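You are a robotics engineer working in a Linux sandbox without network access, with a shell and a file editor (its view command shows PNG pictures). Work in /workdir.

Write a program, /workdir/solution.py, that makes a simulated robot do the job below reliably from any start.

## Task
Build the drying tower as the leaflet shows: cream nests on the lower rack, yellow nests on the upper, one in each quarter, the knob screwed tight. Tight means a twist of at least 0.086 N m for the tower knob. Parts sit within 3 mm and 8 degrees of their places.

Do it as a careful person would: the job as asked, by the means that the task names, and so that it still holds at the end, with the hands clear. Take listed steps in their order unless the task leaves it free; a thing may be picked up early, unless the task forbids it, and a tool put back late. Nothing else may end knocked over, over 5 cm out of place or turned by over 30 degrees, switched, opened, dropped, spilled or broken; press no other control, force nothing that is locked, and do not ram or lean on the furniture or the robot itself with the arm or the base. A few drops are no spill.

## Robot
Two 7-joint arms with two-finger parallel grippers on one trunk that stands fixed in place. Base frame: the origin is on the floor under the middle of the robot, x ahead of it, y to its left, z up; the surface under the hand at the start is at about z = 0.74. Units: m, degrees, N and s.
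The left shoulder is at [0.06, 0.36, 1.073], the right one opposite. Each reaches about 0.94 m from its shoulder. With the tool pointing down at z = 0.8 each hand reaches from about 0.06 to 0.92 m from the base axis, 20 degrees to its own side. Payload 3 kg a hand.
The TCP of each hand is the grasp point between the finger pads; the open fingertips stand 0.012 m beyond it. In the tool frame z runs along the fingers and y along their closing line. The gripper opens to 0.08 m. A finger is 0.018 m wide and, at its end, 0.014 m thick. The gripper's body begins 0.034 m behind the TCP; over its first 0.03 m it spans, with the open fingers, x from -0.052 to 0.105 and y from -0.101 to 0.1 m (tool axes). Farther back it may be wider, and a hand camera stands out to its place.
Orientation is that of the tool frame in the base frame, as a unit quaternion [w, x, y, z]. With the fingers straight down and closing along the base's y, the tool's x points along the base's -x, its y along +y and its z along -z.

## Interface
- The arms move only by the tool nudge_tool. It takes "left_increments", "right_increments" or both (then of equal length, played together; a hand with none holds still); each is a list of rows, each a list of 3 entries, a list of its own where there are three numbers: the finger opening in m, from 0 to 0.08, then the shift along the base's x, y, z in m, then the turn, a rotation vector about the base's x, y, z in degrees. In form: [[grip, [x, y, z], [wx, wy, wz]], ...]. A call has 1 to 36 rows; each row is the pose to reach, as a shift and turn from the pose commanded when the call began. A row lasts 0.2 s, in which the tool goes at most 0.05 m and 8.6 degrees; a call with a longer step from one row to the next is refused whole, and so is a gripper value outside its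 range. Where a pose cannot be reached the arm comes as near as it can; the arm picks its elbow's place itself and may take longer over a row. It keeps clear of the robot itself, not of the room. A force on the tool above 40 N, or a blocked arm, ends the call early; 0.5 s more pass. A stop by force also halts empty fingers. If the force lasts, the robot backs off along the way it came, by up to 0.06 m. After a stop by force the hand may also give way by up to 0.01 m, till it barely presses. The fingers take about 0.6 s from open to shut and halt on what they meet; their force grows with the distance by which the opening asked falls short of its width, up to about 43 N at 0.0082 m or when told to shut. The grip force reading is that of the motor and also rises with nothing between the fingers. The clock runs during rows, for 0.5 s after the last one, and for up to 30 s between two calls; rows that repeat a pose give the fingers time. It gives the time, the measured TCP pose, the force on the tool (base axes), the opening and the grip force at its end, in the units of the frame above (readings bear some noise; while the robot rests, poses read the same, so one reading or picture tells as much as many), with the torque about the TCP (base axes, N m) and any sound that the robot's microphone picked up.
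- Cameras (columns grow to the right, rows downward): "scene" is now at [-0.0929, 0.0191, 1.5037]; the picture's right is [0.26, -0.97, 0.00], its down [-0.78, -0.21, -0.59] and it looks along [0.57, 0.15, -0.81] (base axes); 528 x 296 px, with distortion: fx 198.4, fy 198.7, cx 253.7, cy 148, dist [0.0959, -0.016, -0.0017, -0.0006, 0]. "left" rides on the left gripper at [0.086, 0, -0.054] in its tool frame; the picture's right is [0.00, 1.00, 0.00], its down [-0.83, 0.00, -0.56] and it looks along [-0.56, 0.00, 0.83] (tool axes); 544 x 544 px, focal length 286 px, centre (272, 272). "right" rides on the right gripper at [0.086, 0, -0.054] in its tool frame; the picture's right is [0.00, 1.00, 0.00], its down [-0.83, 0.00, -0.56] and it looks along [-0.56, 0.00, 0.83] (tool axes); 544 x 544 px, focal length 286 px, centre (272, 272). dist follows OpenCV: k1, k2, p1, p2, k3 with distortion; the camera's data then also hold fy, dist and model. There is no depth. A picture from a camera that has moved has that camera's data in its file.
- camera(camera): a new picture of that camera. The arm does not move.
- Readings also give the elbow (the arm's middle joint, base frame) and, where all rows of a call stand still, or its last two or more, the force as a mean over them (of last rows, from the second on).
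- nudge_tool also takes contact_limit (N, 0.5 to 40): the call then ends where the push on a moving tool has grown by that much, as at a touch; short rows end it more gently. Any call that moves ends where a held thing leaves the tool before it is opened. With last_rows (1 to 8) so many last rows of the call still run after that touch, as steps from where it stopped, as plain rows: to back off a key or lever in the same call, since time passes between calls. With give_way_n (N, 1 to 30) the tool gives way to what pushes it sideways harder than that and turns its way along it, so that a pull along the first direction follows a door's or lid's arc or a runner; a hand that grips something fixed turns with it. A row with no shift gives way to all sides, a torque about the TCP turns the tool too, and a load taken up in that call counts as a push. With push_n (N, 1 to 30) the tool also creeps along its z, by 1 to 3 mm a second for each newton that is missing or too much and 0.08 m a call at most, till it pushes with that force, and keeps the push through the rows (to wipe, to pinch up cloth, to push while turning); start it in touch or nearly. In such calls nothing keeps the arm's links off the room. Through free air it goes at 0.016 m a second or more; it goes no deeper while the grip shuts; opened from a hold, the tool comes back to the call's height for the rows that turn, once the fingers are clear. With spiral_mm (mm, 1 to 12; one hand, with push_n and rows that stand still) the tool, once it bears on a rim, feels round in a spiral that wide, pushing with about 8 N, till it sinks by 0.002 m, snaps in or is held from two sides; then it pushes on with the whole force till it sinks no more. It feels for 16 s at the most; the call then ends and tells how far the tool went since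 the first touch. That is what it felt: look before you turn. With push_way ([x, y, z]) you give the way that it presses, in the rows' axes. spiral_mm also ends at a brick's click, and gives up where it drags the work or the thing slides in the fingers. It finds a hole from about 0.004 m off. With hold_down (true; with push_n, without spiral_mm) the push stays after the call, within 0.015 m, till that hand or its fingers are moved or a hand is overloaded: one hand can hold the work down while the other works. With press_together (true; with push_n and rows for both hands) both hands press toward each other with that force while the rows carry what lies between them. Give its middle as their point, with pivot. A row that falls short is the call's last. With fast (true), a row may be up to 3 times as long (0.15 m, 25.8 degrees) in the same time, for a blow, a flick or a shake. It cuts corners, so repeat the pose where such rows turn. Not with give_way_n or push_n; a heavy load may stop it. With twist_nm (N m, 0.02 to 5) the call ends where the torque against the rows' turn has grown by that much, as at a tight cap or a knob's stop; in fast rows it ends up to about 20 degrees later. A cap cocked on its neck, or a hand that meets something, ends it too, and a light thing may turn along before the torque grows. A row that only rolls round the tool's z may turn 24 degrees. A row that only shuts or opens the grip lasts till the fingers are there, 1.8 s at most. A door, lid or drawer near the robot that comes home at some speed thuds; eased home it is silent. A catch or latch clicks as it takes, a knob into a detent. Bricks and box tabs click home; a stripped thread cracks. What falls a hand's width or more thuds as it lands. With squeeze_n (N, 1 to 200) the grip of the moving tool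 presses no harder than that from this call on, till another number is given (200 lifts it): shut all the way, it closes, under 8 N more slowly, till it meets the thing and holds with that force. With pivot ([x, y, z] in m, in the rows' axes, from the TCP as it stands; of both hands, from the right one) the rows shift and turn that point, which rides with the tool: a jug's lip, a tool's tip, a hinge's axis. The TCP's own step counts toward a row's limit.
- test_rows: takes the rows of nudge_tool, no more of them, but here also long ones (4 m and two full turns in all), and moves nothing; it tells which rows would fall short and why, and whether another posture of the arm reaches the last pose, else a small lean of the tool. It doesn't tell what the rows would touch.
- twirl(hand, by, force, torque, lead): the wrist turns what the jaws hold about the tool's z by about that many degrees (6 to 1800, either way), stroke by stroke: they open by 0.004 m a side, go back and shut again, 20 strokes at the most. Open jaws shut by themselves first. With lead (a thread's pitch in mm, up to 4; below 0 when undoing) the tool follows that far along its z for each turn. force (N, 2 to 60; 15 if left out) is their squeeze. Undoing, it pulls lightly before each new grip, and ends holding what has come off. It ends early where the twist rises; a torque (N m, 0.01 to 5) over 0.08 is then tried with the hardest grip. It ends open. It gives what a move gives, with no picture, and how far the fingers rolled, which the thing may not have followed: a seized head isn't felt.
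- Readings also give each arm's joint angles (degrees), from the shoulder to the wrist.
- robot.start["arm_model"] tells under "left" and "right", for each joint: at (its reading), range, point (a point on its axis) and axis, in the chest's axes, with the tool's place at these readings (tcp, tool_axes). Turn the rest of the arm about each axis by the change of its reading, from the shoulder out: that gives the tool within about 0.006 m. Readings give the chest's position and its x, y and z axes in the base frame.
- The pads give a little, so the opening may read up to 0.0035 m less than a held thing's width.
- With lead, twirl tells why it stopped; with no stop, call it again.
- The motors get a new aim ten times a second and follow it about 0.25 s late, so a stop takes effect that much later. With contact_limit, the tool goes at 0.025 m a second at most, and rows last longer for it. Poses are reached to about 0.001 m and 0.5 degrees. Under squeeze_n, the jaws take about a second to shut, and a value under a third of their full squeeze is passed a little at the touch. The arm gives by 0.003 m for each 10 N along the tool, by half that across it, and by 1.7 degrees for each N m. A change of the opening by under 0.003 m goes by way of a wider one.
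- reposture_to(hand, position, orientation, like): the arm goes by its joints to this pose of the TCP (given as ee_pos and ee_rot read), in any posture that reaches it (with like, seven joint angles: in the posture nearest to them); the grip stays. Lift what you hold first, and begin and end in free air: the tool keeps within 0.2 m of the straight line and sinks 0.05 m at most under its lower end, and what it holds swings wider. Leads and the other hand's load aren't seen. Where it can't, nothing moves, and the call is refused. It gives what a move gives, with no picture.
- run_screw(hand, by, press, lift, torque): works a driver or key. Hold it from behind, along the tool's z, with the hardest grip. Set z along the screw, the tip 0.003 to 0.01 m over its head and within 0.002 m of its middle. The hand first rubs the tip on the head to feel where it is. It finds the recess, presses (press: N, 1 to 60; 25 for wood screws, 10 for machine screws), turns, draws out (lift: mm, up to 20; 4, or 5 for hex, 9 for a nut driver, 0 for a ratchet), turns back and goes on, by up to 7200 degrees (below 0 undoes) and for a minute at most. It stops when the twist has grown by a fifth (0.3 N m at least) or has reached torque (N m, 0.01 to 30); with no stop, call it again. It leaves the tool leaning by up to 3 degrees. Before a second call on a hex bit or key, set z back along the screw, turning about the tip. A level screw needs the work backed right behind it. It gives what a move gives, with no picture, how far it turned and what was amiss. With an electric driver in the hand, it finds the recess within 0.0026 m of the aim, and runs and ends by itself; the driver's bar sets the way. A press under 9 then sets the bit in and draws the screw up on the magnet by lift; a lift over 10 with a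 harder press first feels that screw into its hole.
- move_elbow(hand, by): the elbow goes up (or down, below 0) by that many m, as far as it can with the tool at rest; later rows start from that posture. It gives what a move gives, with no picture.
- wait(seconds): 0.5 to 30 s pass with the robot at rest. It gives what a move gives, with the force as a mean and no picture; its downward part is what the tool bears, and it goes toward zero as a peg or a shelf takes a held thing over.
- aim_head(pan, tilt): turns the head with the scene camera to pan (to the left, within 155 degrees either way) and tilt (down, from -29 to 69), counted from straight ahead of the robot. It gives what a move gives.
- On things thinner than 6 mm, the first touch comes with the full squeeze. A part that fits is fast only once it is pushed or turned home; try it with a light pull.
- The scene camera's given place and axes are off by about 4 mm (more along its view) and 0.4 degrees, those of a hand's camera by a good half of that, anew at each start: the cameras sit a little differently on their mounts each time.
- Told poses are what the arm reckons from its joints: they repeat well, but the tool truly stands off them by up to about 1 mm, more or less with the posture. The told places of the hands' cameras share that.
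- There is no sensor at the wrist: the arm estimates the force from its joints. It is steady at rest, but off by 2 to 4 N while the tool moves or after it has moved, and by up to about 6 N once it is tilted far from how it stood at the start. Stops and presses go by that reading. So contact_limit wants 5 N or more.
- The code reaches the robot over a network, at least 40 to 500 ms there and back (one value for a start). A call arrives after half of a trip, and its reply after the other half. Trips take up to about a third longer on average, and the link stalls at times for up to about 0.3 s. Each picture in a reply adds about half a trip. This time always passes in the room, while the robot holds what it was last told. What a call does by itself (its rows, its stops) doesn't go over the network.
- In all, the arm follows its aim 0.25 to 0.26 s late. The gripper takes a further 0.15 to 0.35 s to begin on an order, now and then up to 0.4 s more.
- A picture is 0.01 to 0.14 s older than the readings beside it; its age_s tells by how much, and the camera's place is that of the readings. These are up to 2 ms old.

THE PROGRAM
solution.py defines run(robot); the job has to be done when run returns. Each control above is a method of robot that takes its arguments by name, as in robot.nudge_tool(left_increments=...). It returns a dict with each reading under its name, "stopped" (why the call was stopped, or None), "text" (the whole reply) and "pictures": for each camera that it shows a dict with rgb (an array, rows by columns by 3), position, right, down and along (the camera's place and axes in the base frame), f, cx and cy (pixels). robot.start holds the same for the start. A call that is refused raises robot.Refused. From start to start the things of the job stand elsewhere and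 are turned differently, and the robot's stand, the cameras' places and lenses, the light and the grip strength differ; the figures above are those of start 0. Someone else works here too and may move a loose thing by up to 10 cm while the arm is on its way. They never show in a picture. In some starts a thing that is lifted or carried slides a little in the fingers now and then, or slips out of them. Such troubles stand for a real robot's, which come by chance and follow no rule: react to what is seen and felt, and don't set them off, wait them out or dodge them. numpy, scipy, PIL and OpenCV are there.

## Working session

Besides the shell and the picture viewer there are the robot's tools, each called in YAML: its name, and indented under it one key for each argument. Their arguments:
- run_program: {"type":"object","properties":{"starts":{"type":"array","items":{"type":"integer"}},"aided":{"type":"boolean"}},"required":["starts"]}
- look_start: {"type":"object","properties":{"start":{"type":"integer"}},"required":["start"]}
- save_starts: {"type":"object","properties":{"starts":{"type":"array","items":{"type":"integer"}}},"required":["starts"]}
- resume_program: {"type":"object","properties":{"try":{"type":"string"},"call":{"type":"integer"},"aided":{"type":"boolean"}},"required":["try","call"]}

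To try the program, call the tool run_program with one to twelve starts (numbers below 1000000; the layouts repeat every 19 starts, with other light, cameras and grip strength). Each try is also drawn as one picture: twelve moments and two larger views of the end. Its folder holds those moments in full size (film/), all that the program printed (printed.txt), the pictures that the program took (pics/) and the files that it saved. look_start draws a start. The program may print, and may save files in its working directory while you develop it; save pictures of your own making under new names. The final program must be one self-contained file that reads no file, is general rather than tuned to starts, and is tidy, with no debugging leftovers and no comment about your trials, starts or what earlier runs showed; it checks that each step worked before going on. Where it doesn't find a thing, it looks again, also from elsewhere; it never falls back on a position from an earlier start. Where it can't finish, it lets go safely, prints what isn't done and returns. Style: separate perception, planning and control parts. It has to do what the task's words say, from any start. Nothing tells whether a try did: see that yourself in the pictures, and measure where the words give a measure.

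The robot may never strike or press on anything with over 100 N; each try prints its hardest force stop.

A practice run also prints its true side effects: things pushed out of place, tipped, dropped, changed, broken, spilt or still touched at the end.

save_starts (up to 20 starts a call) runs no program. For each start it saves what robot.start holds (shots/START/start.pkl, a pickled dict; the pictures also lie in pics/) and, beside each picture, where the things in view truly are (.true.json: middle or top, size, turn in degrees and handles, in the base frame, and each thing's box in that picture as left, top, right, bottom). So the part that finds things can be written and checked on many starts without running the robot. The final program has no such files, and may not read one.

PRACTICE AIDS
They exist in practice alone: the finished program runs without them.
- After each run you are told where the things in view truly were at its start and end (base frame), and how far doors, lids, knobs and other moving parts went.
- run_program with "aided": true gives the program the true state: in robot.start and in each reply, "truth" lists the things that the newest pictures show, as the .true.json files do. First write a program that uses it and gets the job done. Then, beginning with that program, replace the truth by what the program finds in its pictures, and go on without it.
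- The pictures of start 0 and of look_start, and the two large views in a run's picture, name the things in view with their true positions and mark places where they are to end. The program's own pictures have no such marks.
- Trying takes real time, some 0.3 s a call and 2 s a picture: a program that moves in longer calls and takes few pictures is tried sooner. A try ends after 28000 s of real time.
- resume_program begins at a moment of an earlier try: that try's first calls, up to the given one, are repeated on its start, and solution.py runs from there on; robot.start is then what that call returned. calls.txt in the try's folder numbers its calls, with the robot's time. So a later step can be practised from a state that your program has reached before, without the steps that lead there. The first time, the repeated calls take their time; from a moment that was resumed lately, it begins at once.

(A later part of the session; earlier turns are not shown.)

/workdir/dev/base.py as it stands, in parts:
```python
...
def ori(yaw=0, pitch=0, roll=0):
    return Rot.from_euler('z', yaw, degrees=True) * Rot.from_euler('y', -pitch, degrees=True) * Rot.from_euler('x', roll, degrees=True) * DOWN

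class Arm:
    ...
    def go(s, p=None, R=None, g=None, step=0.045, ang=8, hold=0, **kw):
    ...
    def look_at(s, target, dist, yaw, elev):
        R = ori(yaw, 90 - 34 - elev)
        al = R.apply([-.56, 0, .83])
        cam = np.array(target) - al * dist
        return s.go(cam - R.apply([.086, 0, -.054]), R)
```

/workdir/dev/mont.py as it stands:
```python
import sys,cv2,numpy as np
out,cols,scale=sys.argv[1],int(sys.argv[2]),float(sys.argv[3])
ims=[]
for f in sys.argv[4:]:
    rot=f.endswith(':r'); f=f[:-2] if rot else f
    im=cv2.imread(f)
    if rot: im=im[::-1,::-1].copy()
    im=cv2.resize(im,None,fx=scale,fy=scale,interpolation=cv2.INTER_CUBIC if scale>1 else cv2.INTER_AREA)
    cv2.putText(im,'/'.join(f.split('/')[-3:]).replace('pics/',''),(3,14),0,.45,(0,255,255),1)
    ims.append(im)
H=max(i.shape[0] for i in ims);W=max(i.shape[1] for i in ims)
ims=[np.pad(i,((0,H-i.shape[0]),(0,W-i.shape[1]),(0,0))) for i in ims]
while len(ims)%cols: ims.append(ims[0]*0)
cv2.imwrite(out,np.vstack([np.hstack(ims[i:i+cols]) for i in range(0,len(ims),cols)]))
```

View /tmp/m1.png

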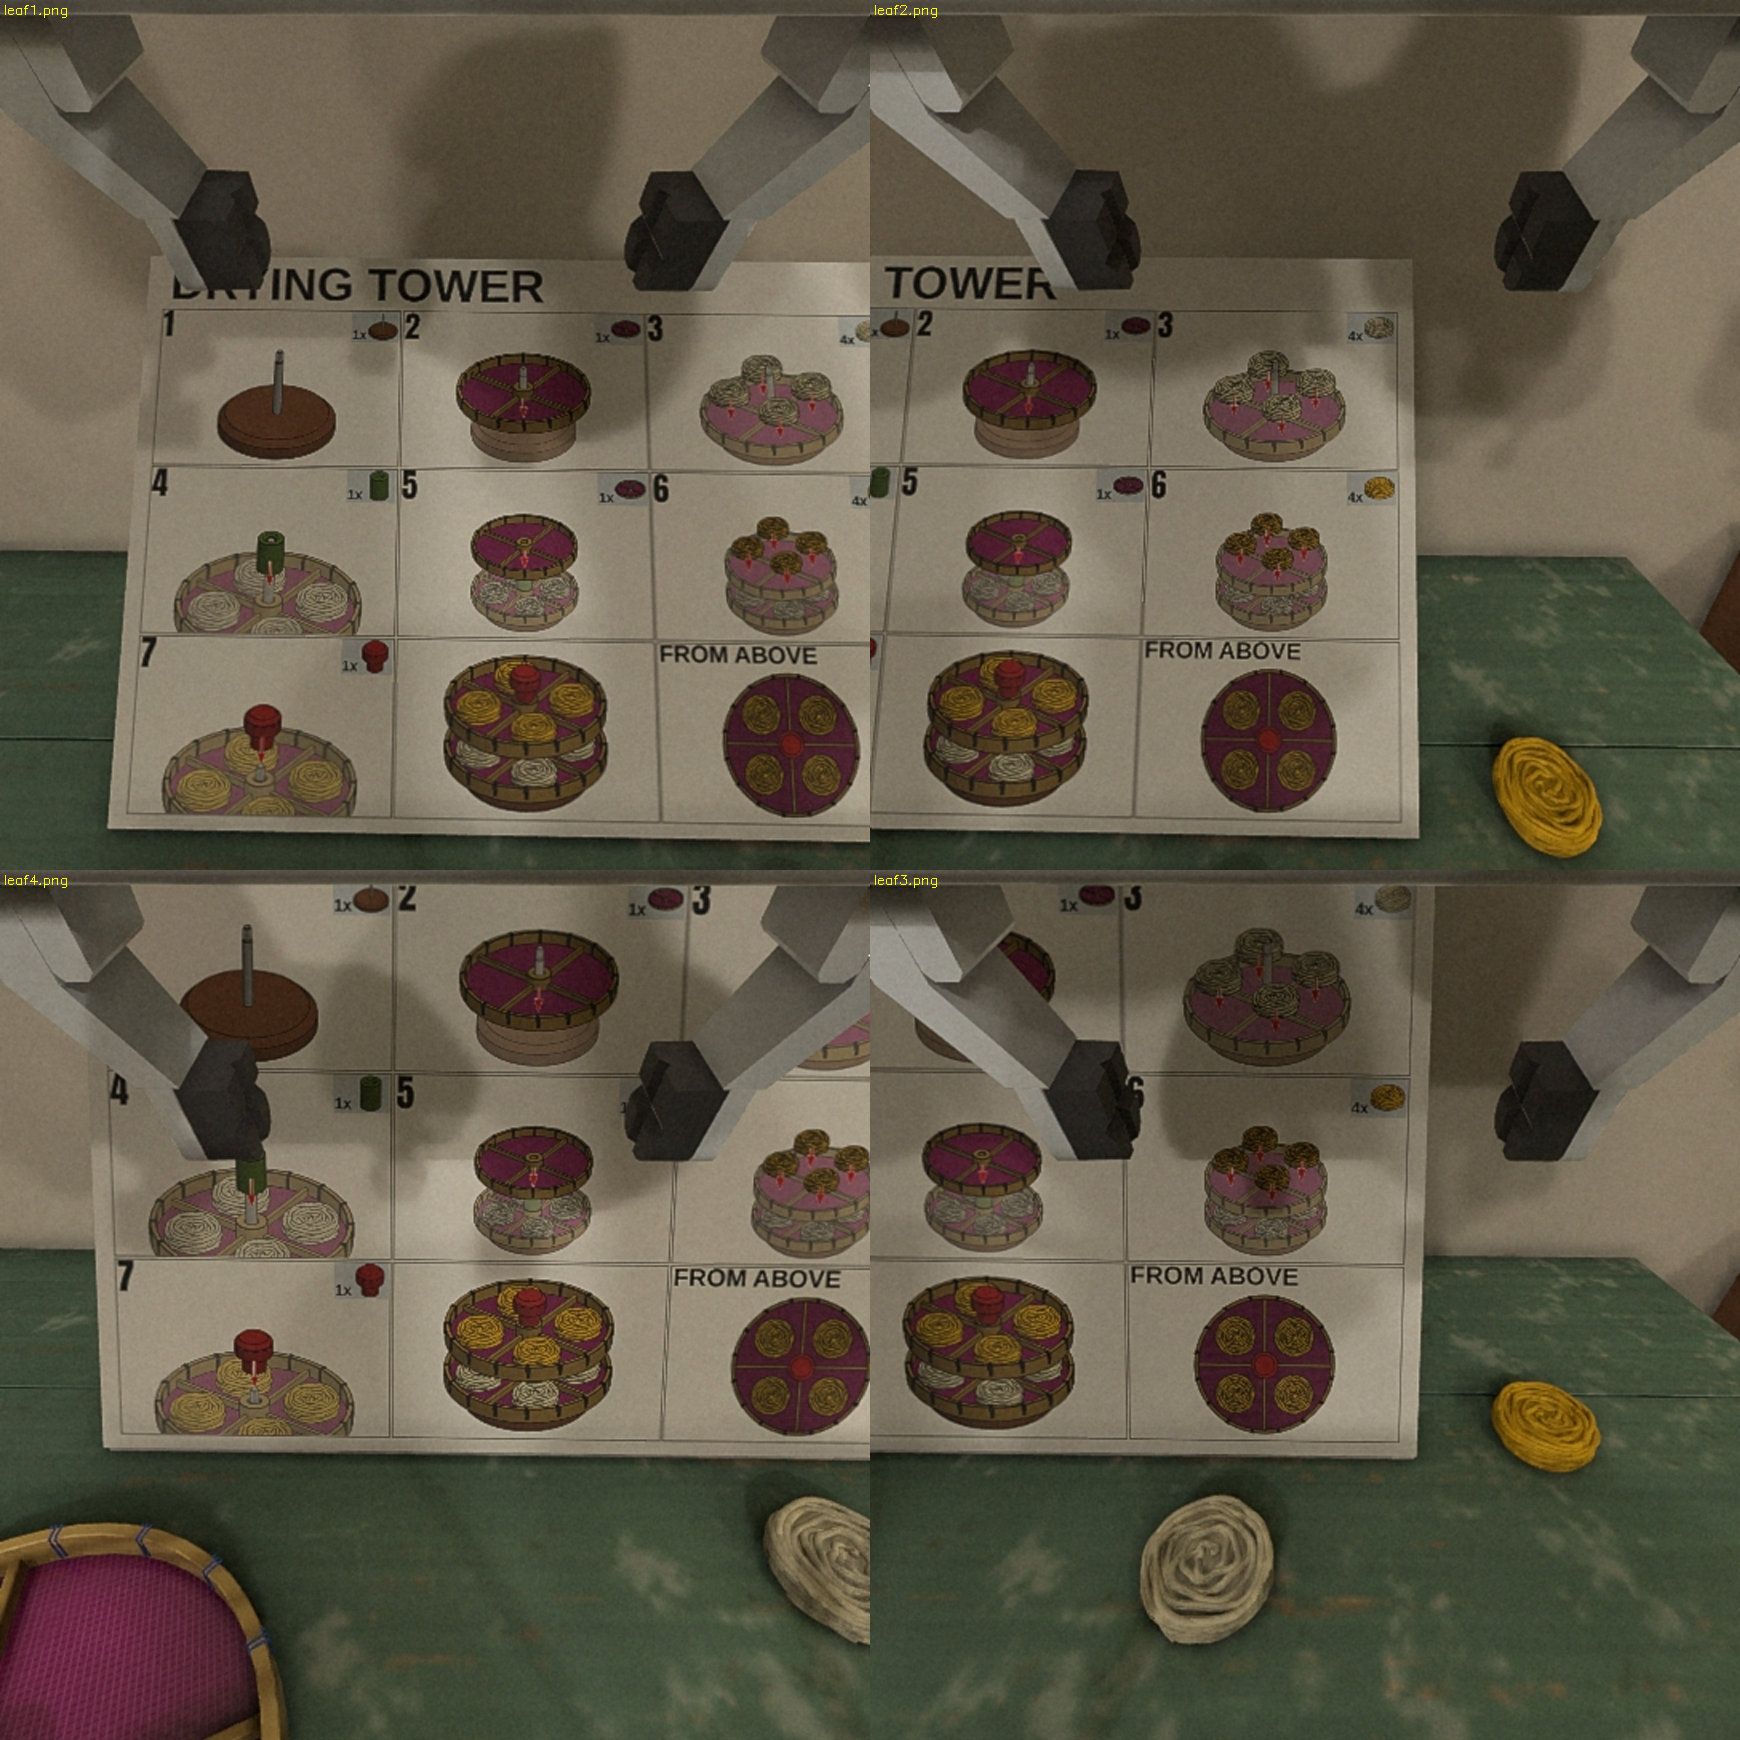

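View /tmp/m2.png

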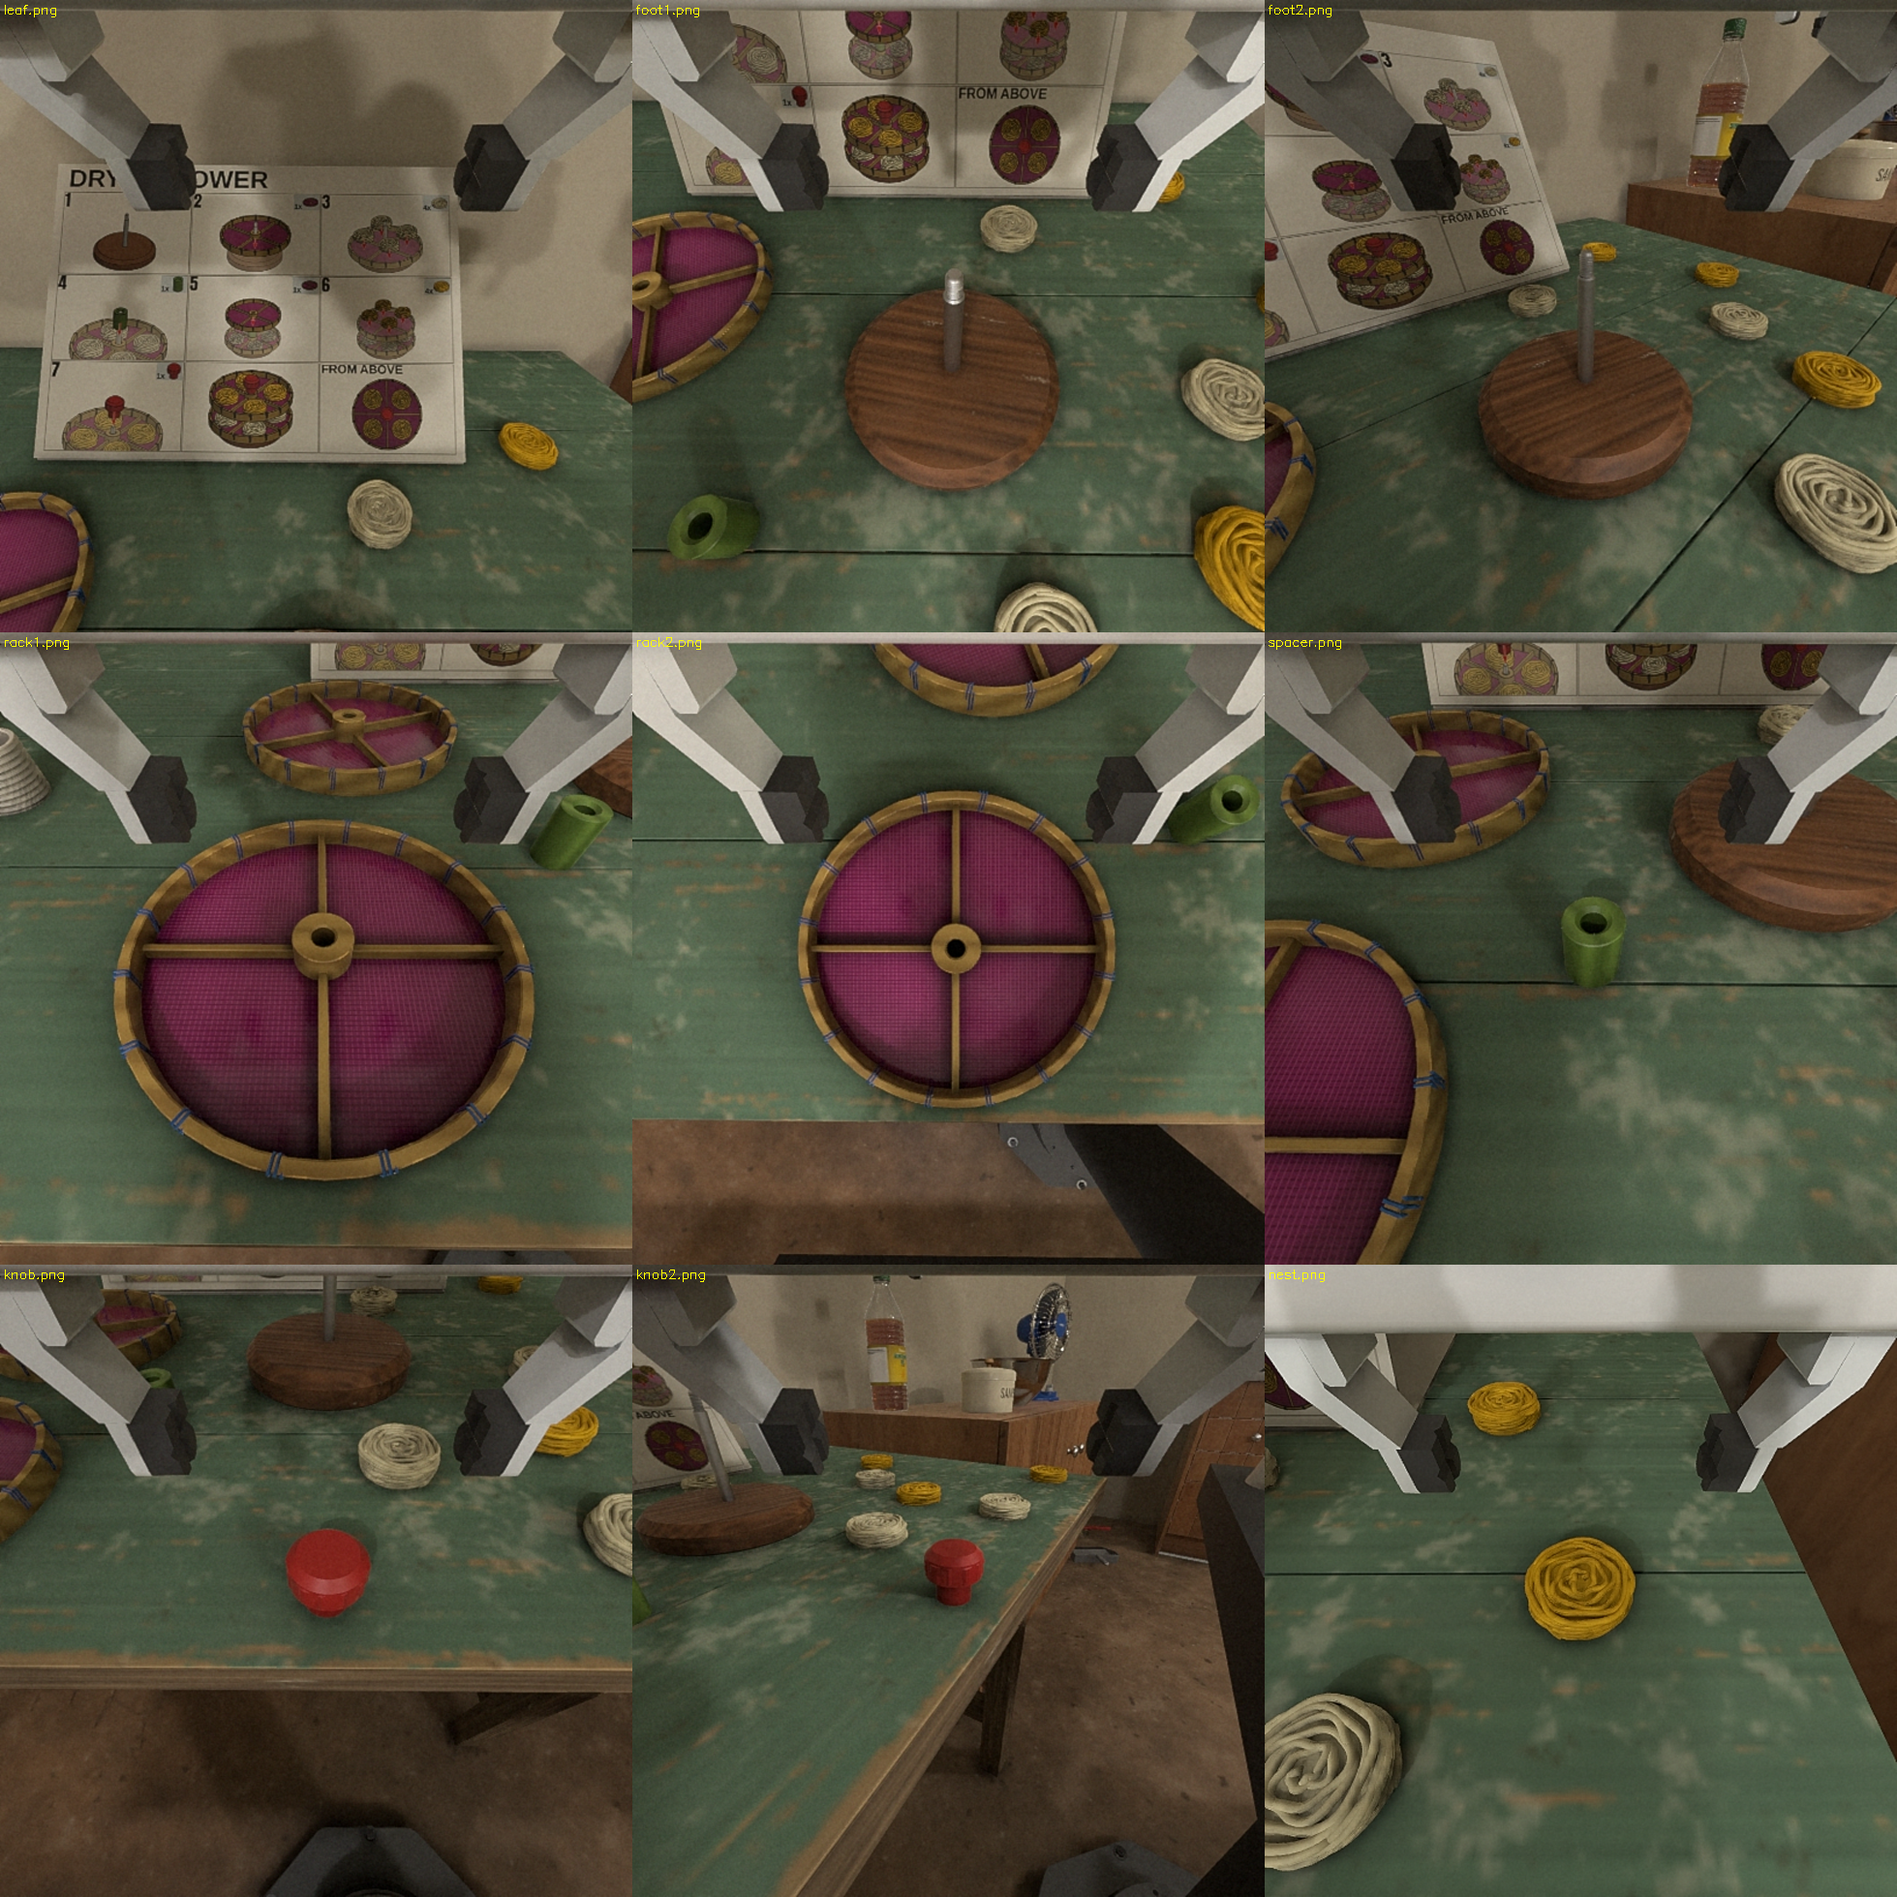

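View /workdir/runs/002_start0/film.png

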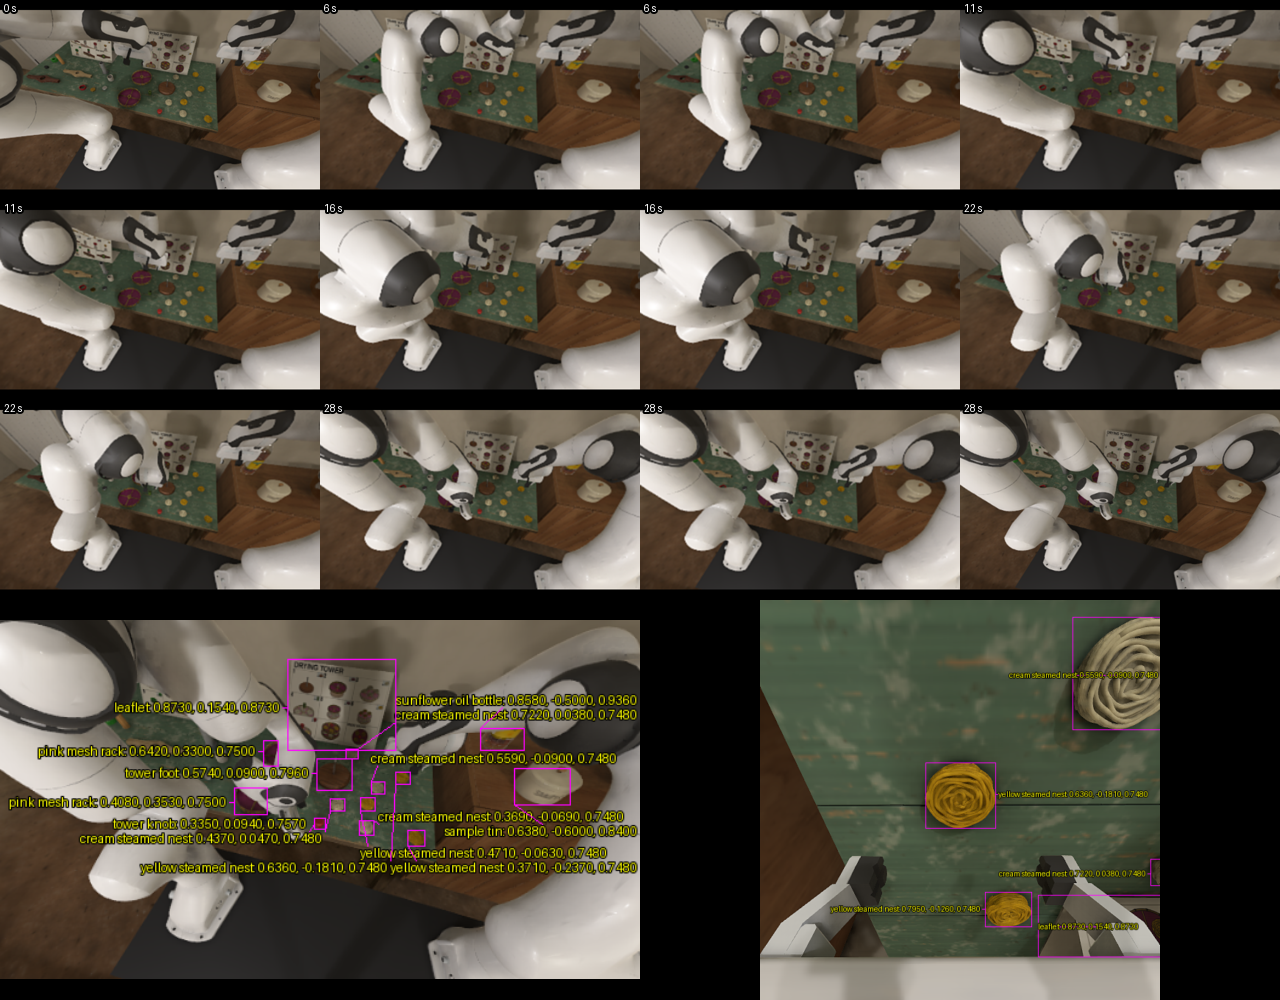

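```bash
cd /workdir; python3 dev/mont.py /tmp/m1.png 4 0.85 shots/{1,2,3,4,5,6,7,8}/pics/000_{left,right}.png; for s in 0 1 2 3; do cat shots/$s/pics/000_{left,right}.json; echo; done; python3 -c "
import cv2;print(cv2.imread('runs/002_start0/film/05_16s.png').shape)"
```

```text
{"position": [0.3538, 0.2741, 1.1233], "right": [0.0047, 1.0, 0.0023], "down": [0.8312, -0.0052, 0.5561], "along": [0.5561, -0.0008, -0.8312], "f": 286.5, "cx": 272.0, "cy": 272.0, "age_s": 0.046}{"position": [0.5562, -0.2712, 1.0662], "right": [0.0008, 1.0, -0.0004], "down": [0.827, -0.0004, 0.5622], "along": [0.5622, -0.0007, -0.827], "f": 286.5, "cx": 272.0, "cy": 272.0, "age_s": 0.028}
{"position": [0.3246, 0.337, 1.0703], "right": [0.0015, 1.0, -0.0007], "down": [0.8269, -0.0009, 0.5623], "along": [0.5623, -0.0013, -0.8269], "f": 286.5, "cx": 272.0, "cy": 272.0, "age_s": 0.027}{"position": [0.5238, -0.1396, 1.0714], "right": [0.0007, 1.0, 0.0001], "down": [0.8268, -0.0006, 0.5624], "along": [0.5624, -0.0003, -0.8268], "f": 286.5, "cx": 272.0, "cy": 272.0, "age_s": 0.03}
{"position": [0.4118, 0.2235, 1.0843], "right": [-0.0003, 1.0, -0.0022], "down": [0.826, 0.0014, 0.5637], "along": [0.5637, -0.0016, -0.826], "f": 286.5, "cx": 272.0, "cy": 272.0, "age_s": 0.041}{"position": [0.411, -0.2964, 1.1168], "right": [-0.0006, 1.0, -0.001], "down": [0.8261, 0.0011, 0.5634], "along": [0.5634, -0.0004, -0.8261], "f": 286.5, "cx": 272.0, "cy": 272.0, "age_s": 0.056}
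{"position": [0.4262, 0.2267, 1.0927], "right": [0.0004, 1.0, -0.0014], "down": [0.8269, 0.0004, 0.5623], "along": [0.5623, -0.0013, -0.8269], "f": 286.5, "cx": 272.0, "cy": 272.0, "age_s": 0.09}{"position": [0.4248, -0.2329, 1.107], "right": [0.002, 1.0, -0.0014], "down": [0.8274, -0.0008, 0.5618], "along": [0.5618, -0.0023, -0.8274], "f": 286.5, "cx": 272.0, "cy": 272.0, "age_s": 0.086}
(400, 640, 3)
```

View /tmp/m1.png

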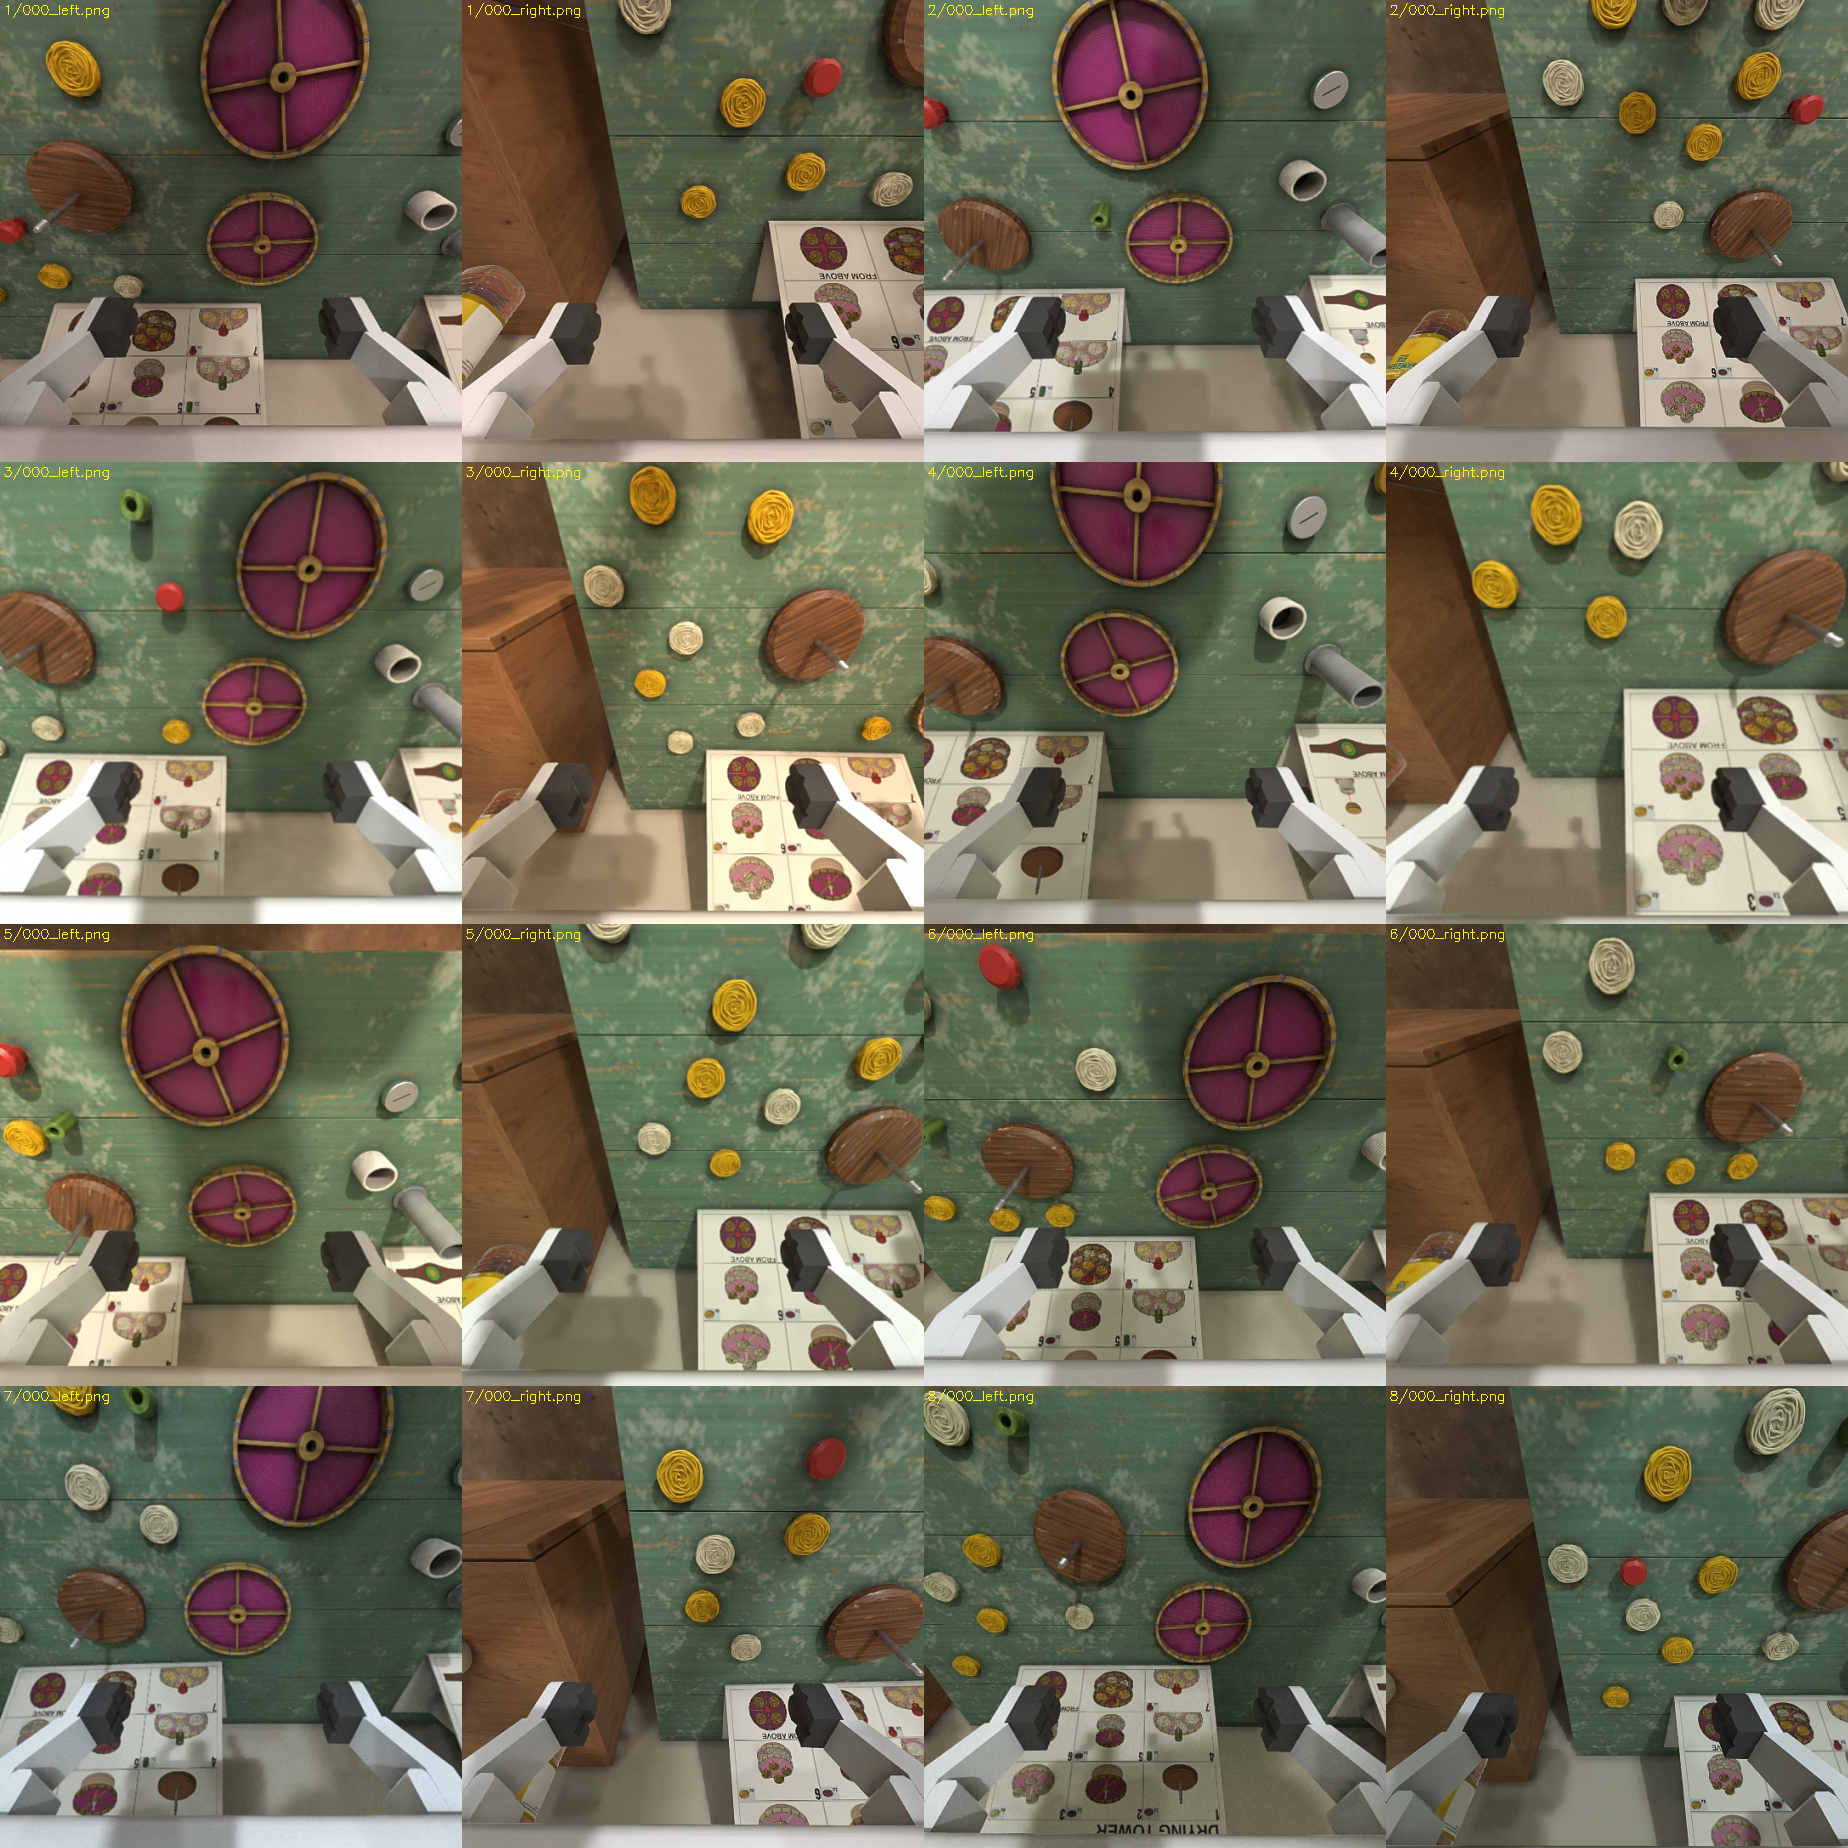

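```bash
cd /workdir; cat dev/base.py > solution.py; cat >> solution.py <<'E'
def run(robot):
    L, R = Arm(robot, 'left'), Arm(robot, 'right')
    def pic(a, n):
        r = robot.camera(camera=a.h)
        p = r['pictures'][a.h]
        p['reading'] = {k: v for k, v in r.items() if k != 'pictures'}
        pickle.dump(p, open(n + '.pkl', 'wb'))
        cv2.imwrite(n + '.png', p['rgb'][..., ::-1])
    R.go([.5, -.15, 1.05], ori(0))
    L.go([.5, .3, 1.1], ori(-90))
    L.look_at([.5, -.15, 1.08], .30, -90, 0); pic(L, 'hand1')
    R.go(R=ori(45)); pic(L, 'hand2')
    R.go(R=ori(90)); pic(L, 'hand3')
    R.go(g=0.0,hold=4); pic(L, 'hand4'); pic(R,'shut')
    R.go(R=ori(0)); R.go(R=ori(-90)); pic(L, 'hand5')
    R.go(R=ori(0),g=0.05,hold=4); pic(L, 'hand6'); pic(R,'half')
    R.go([.5, -.3, 1.05], ori(0),g=0.08)
    L.go([.5, .3, 1.1], ori(-45))
    L.go([.5, .2, 1.0], ori(0))
    for k,(t,d,y,e) in enumerate([([.5,.2,.74],.35,0,56),([.5,.2,.74],.35,0,85),([.5,.2,.74],.25,60,70),([.5,.2,.74],.35,-60,60),([.5,.2,.74],.3,-120,70),([.5,.2,.74],.2,-60,56),([.5,.2,.74],.2,0,56)]):
        L.look_at(t,d,y,e); pic(L,'cal%d'%k)
    L.go([.5, .3, 1.0], ori(0))
    L.look_at([.642, .33, .75], .15, -20, 40); pic(L, 'rack3')
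    L.look_at([.642, .33, .75], .15, 0, 70); pic(L, 'rack4')
    L.go([.5, .2, 1.0], ori(0))
    L.look_at([.574, .09, .82], .14, -40, 20); pic(L, 'foot3')
    L.go([.5, .2, 1.0], ori(0))
    L.look_at([.335, .094, .757], .14, -70, 25); pic(L, 'knob3')
    L.go([.5, .2, 1.0], ori(0))
    L.look_at([.77, .02, .80], .16, 0, 35); pic(L, 'above')
    L.go([.5, .3, 1.0], ori(0))
E
```

```text
(no output)
```

run_program:
  starts: [0]

```text
start 0: the program ran to its end; ended at 68 s after 49 calls; force stops 0; side effects: none; picture: runs/003_start0/film.png
truly, at the start (base frame, m): tower foot middle [0.574, 0.09, 0.796], turned -101.0 degrees; pink mesh rack middle [0.408, 0.353, 0.75], turned -90.0 degrees; cream steamed nest middle [0.369, -0.069, 0.748], turned 12.0 degrees; cream steamed nest middle [0.559, -0.09, 0.748], turned 50.0 degrees; cream steamed nest middle [0.437, 0.047, 0.748], turned -3.0 degrees; cream steamed nest middle [0.722, 0.038, 0.748], turned -102.0 degrees; pink mesh rack middle [0.642, 0.33, 0.75], turned -68.0 degrees; yellow steamed nest middle [0.471, -0.063, 0.748], turned -176.0 degrees; yellow steamed nest middle [0.371, -0.237, 0.748], turned 54.0 degrees; yellow steamed nest middle [0.636, -0.181, 0.748], turned -101.0 degrees; yellow steamed nest middle [0.795, -0.126, 0.748], turned 15.0 degrees; bamboo spacer middle [0.485, 0.209, 0.757], turned 74.0 degrees; tower knob middle [0.335, 0.094, 0.757], turned -47.0 degrees; sunflower oil bottle middle [0.858, -0.5, 0.936], turned -80.0 degrees; lid middle [0.638, -0.6, 0.888], turned -90.0 degrees; sample tin middle [0.638, -0.6, 0.84], turned -90.0 degrees
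truly, at the end (base frame, m): tower foot middle [0.574, 0.09, 0.796], turned -101.0 degrees; pink mesh rack middle [0.408, 0.353, 0.75], turned -90.0 degrees; cream steamed nest middle [0.369, -0.069, 0.748], turned 12.0 degrees; cream steamed nest middle [0.559, -0.09, 0.748], turned 50.0 degrees; cream steamed nest middle [0.437, 0.047, 0.748], turned -3.0 degrees; cream steamed nest middle [0.722, 0.038, 0.748], turned -102.0 degrees; pink mesh rack middle [0.642, 0.33, 0.75], turned -68.0 degrees; yellow steamed nest middle [0.471, -0.063, 0.748], turned -176.0 degrees; yellow steamed nest middle [0.371, -0.237, 0.748], turned 54.0 degrees; yellow steamed nest middle [0.636, -0.181, 0.748], turned -101.0 degrees; yellow steamed nest middle [0.795, -0.126, 0.748], turned 15.0 degrees; bamboo spacer middle [0.485, 0.209, 0.757], turned 74.0 degrees; tower knob middle [0.335, 0.094, 0.757], turned -47.0 degrees; lid middle [0.638, -0.6, 0.888], turned -90.0 degrees; ribbed sleeve middle [0.55, 0.58, 0.759], turned -90.0 degrees; slotted ribbon die middle [0.44, 0.58, 0.747], turned -60.0 degrees
```

```bash
cd /workdir/runs/003_start0; python3 /workdir/dev/mont.py /tmp/m1.png 3 1.15 hand{1,2,3,4,5,6}.png:r shut.png:r half.png:r above.png:r;python3 /workdir/dev/mont.py /tmp/m2.png 2 1.7 rack3.png:r rack4.png:r foot3.png:r knob3.png:r; cat printed.txt
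```

```text
(no output)
```

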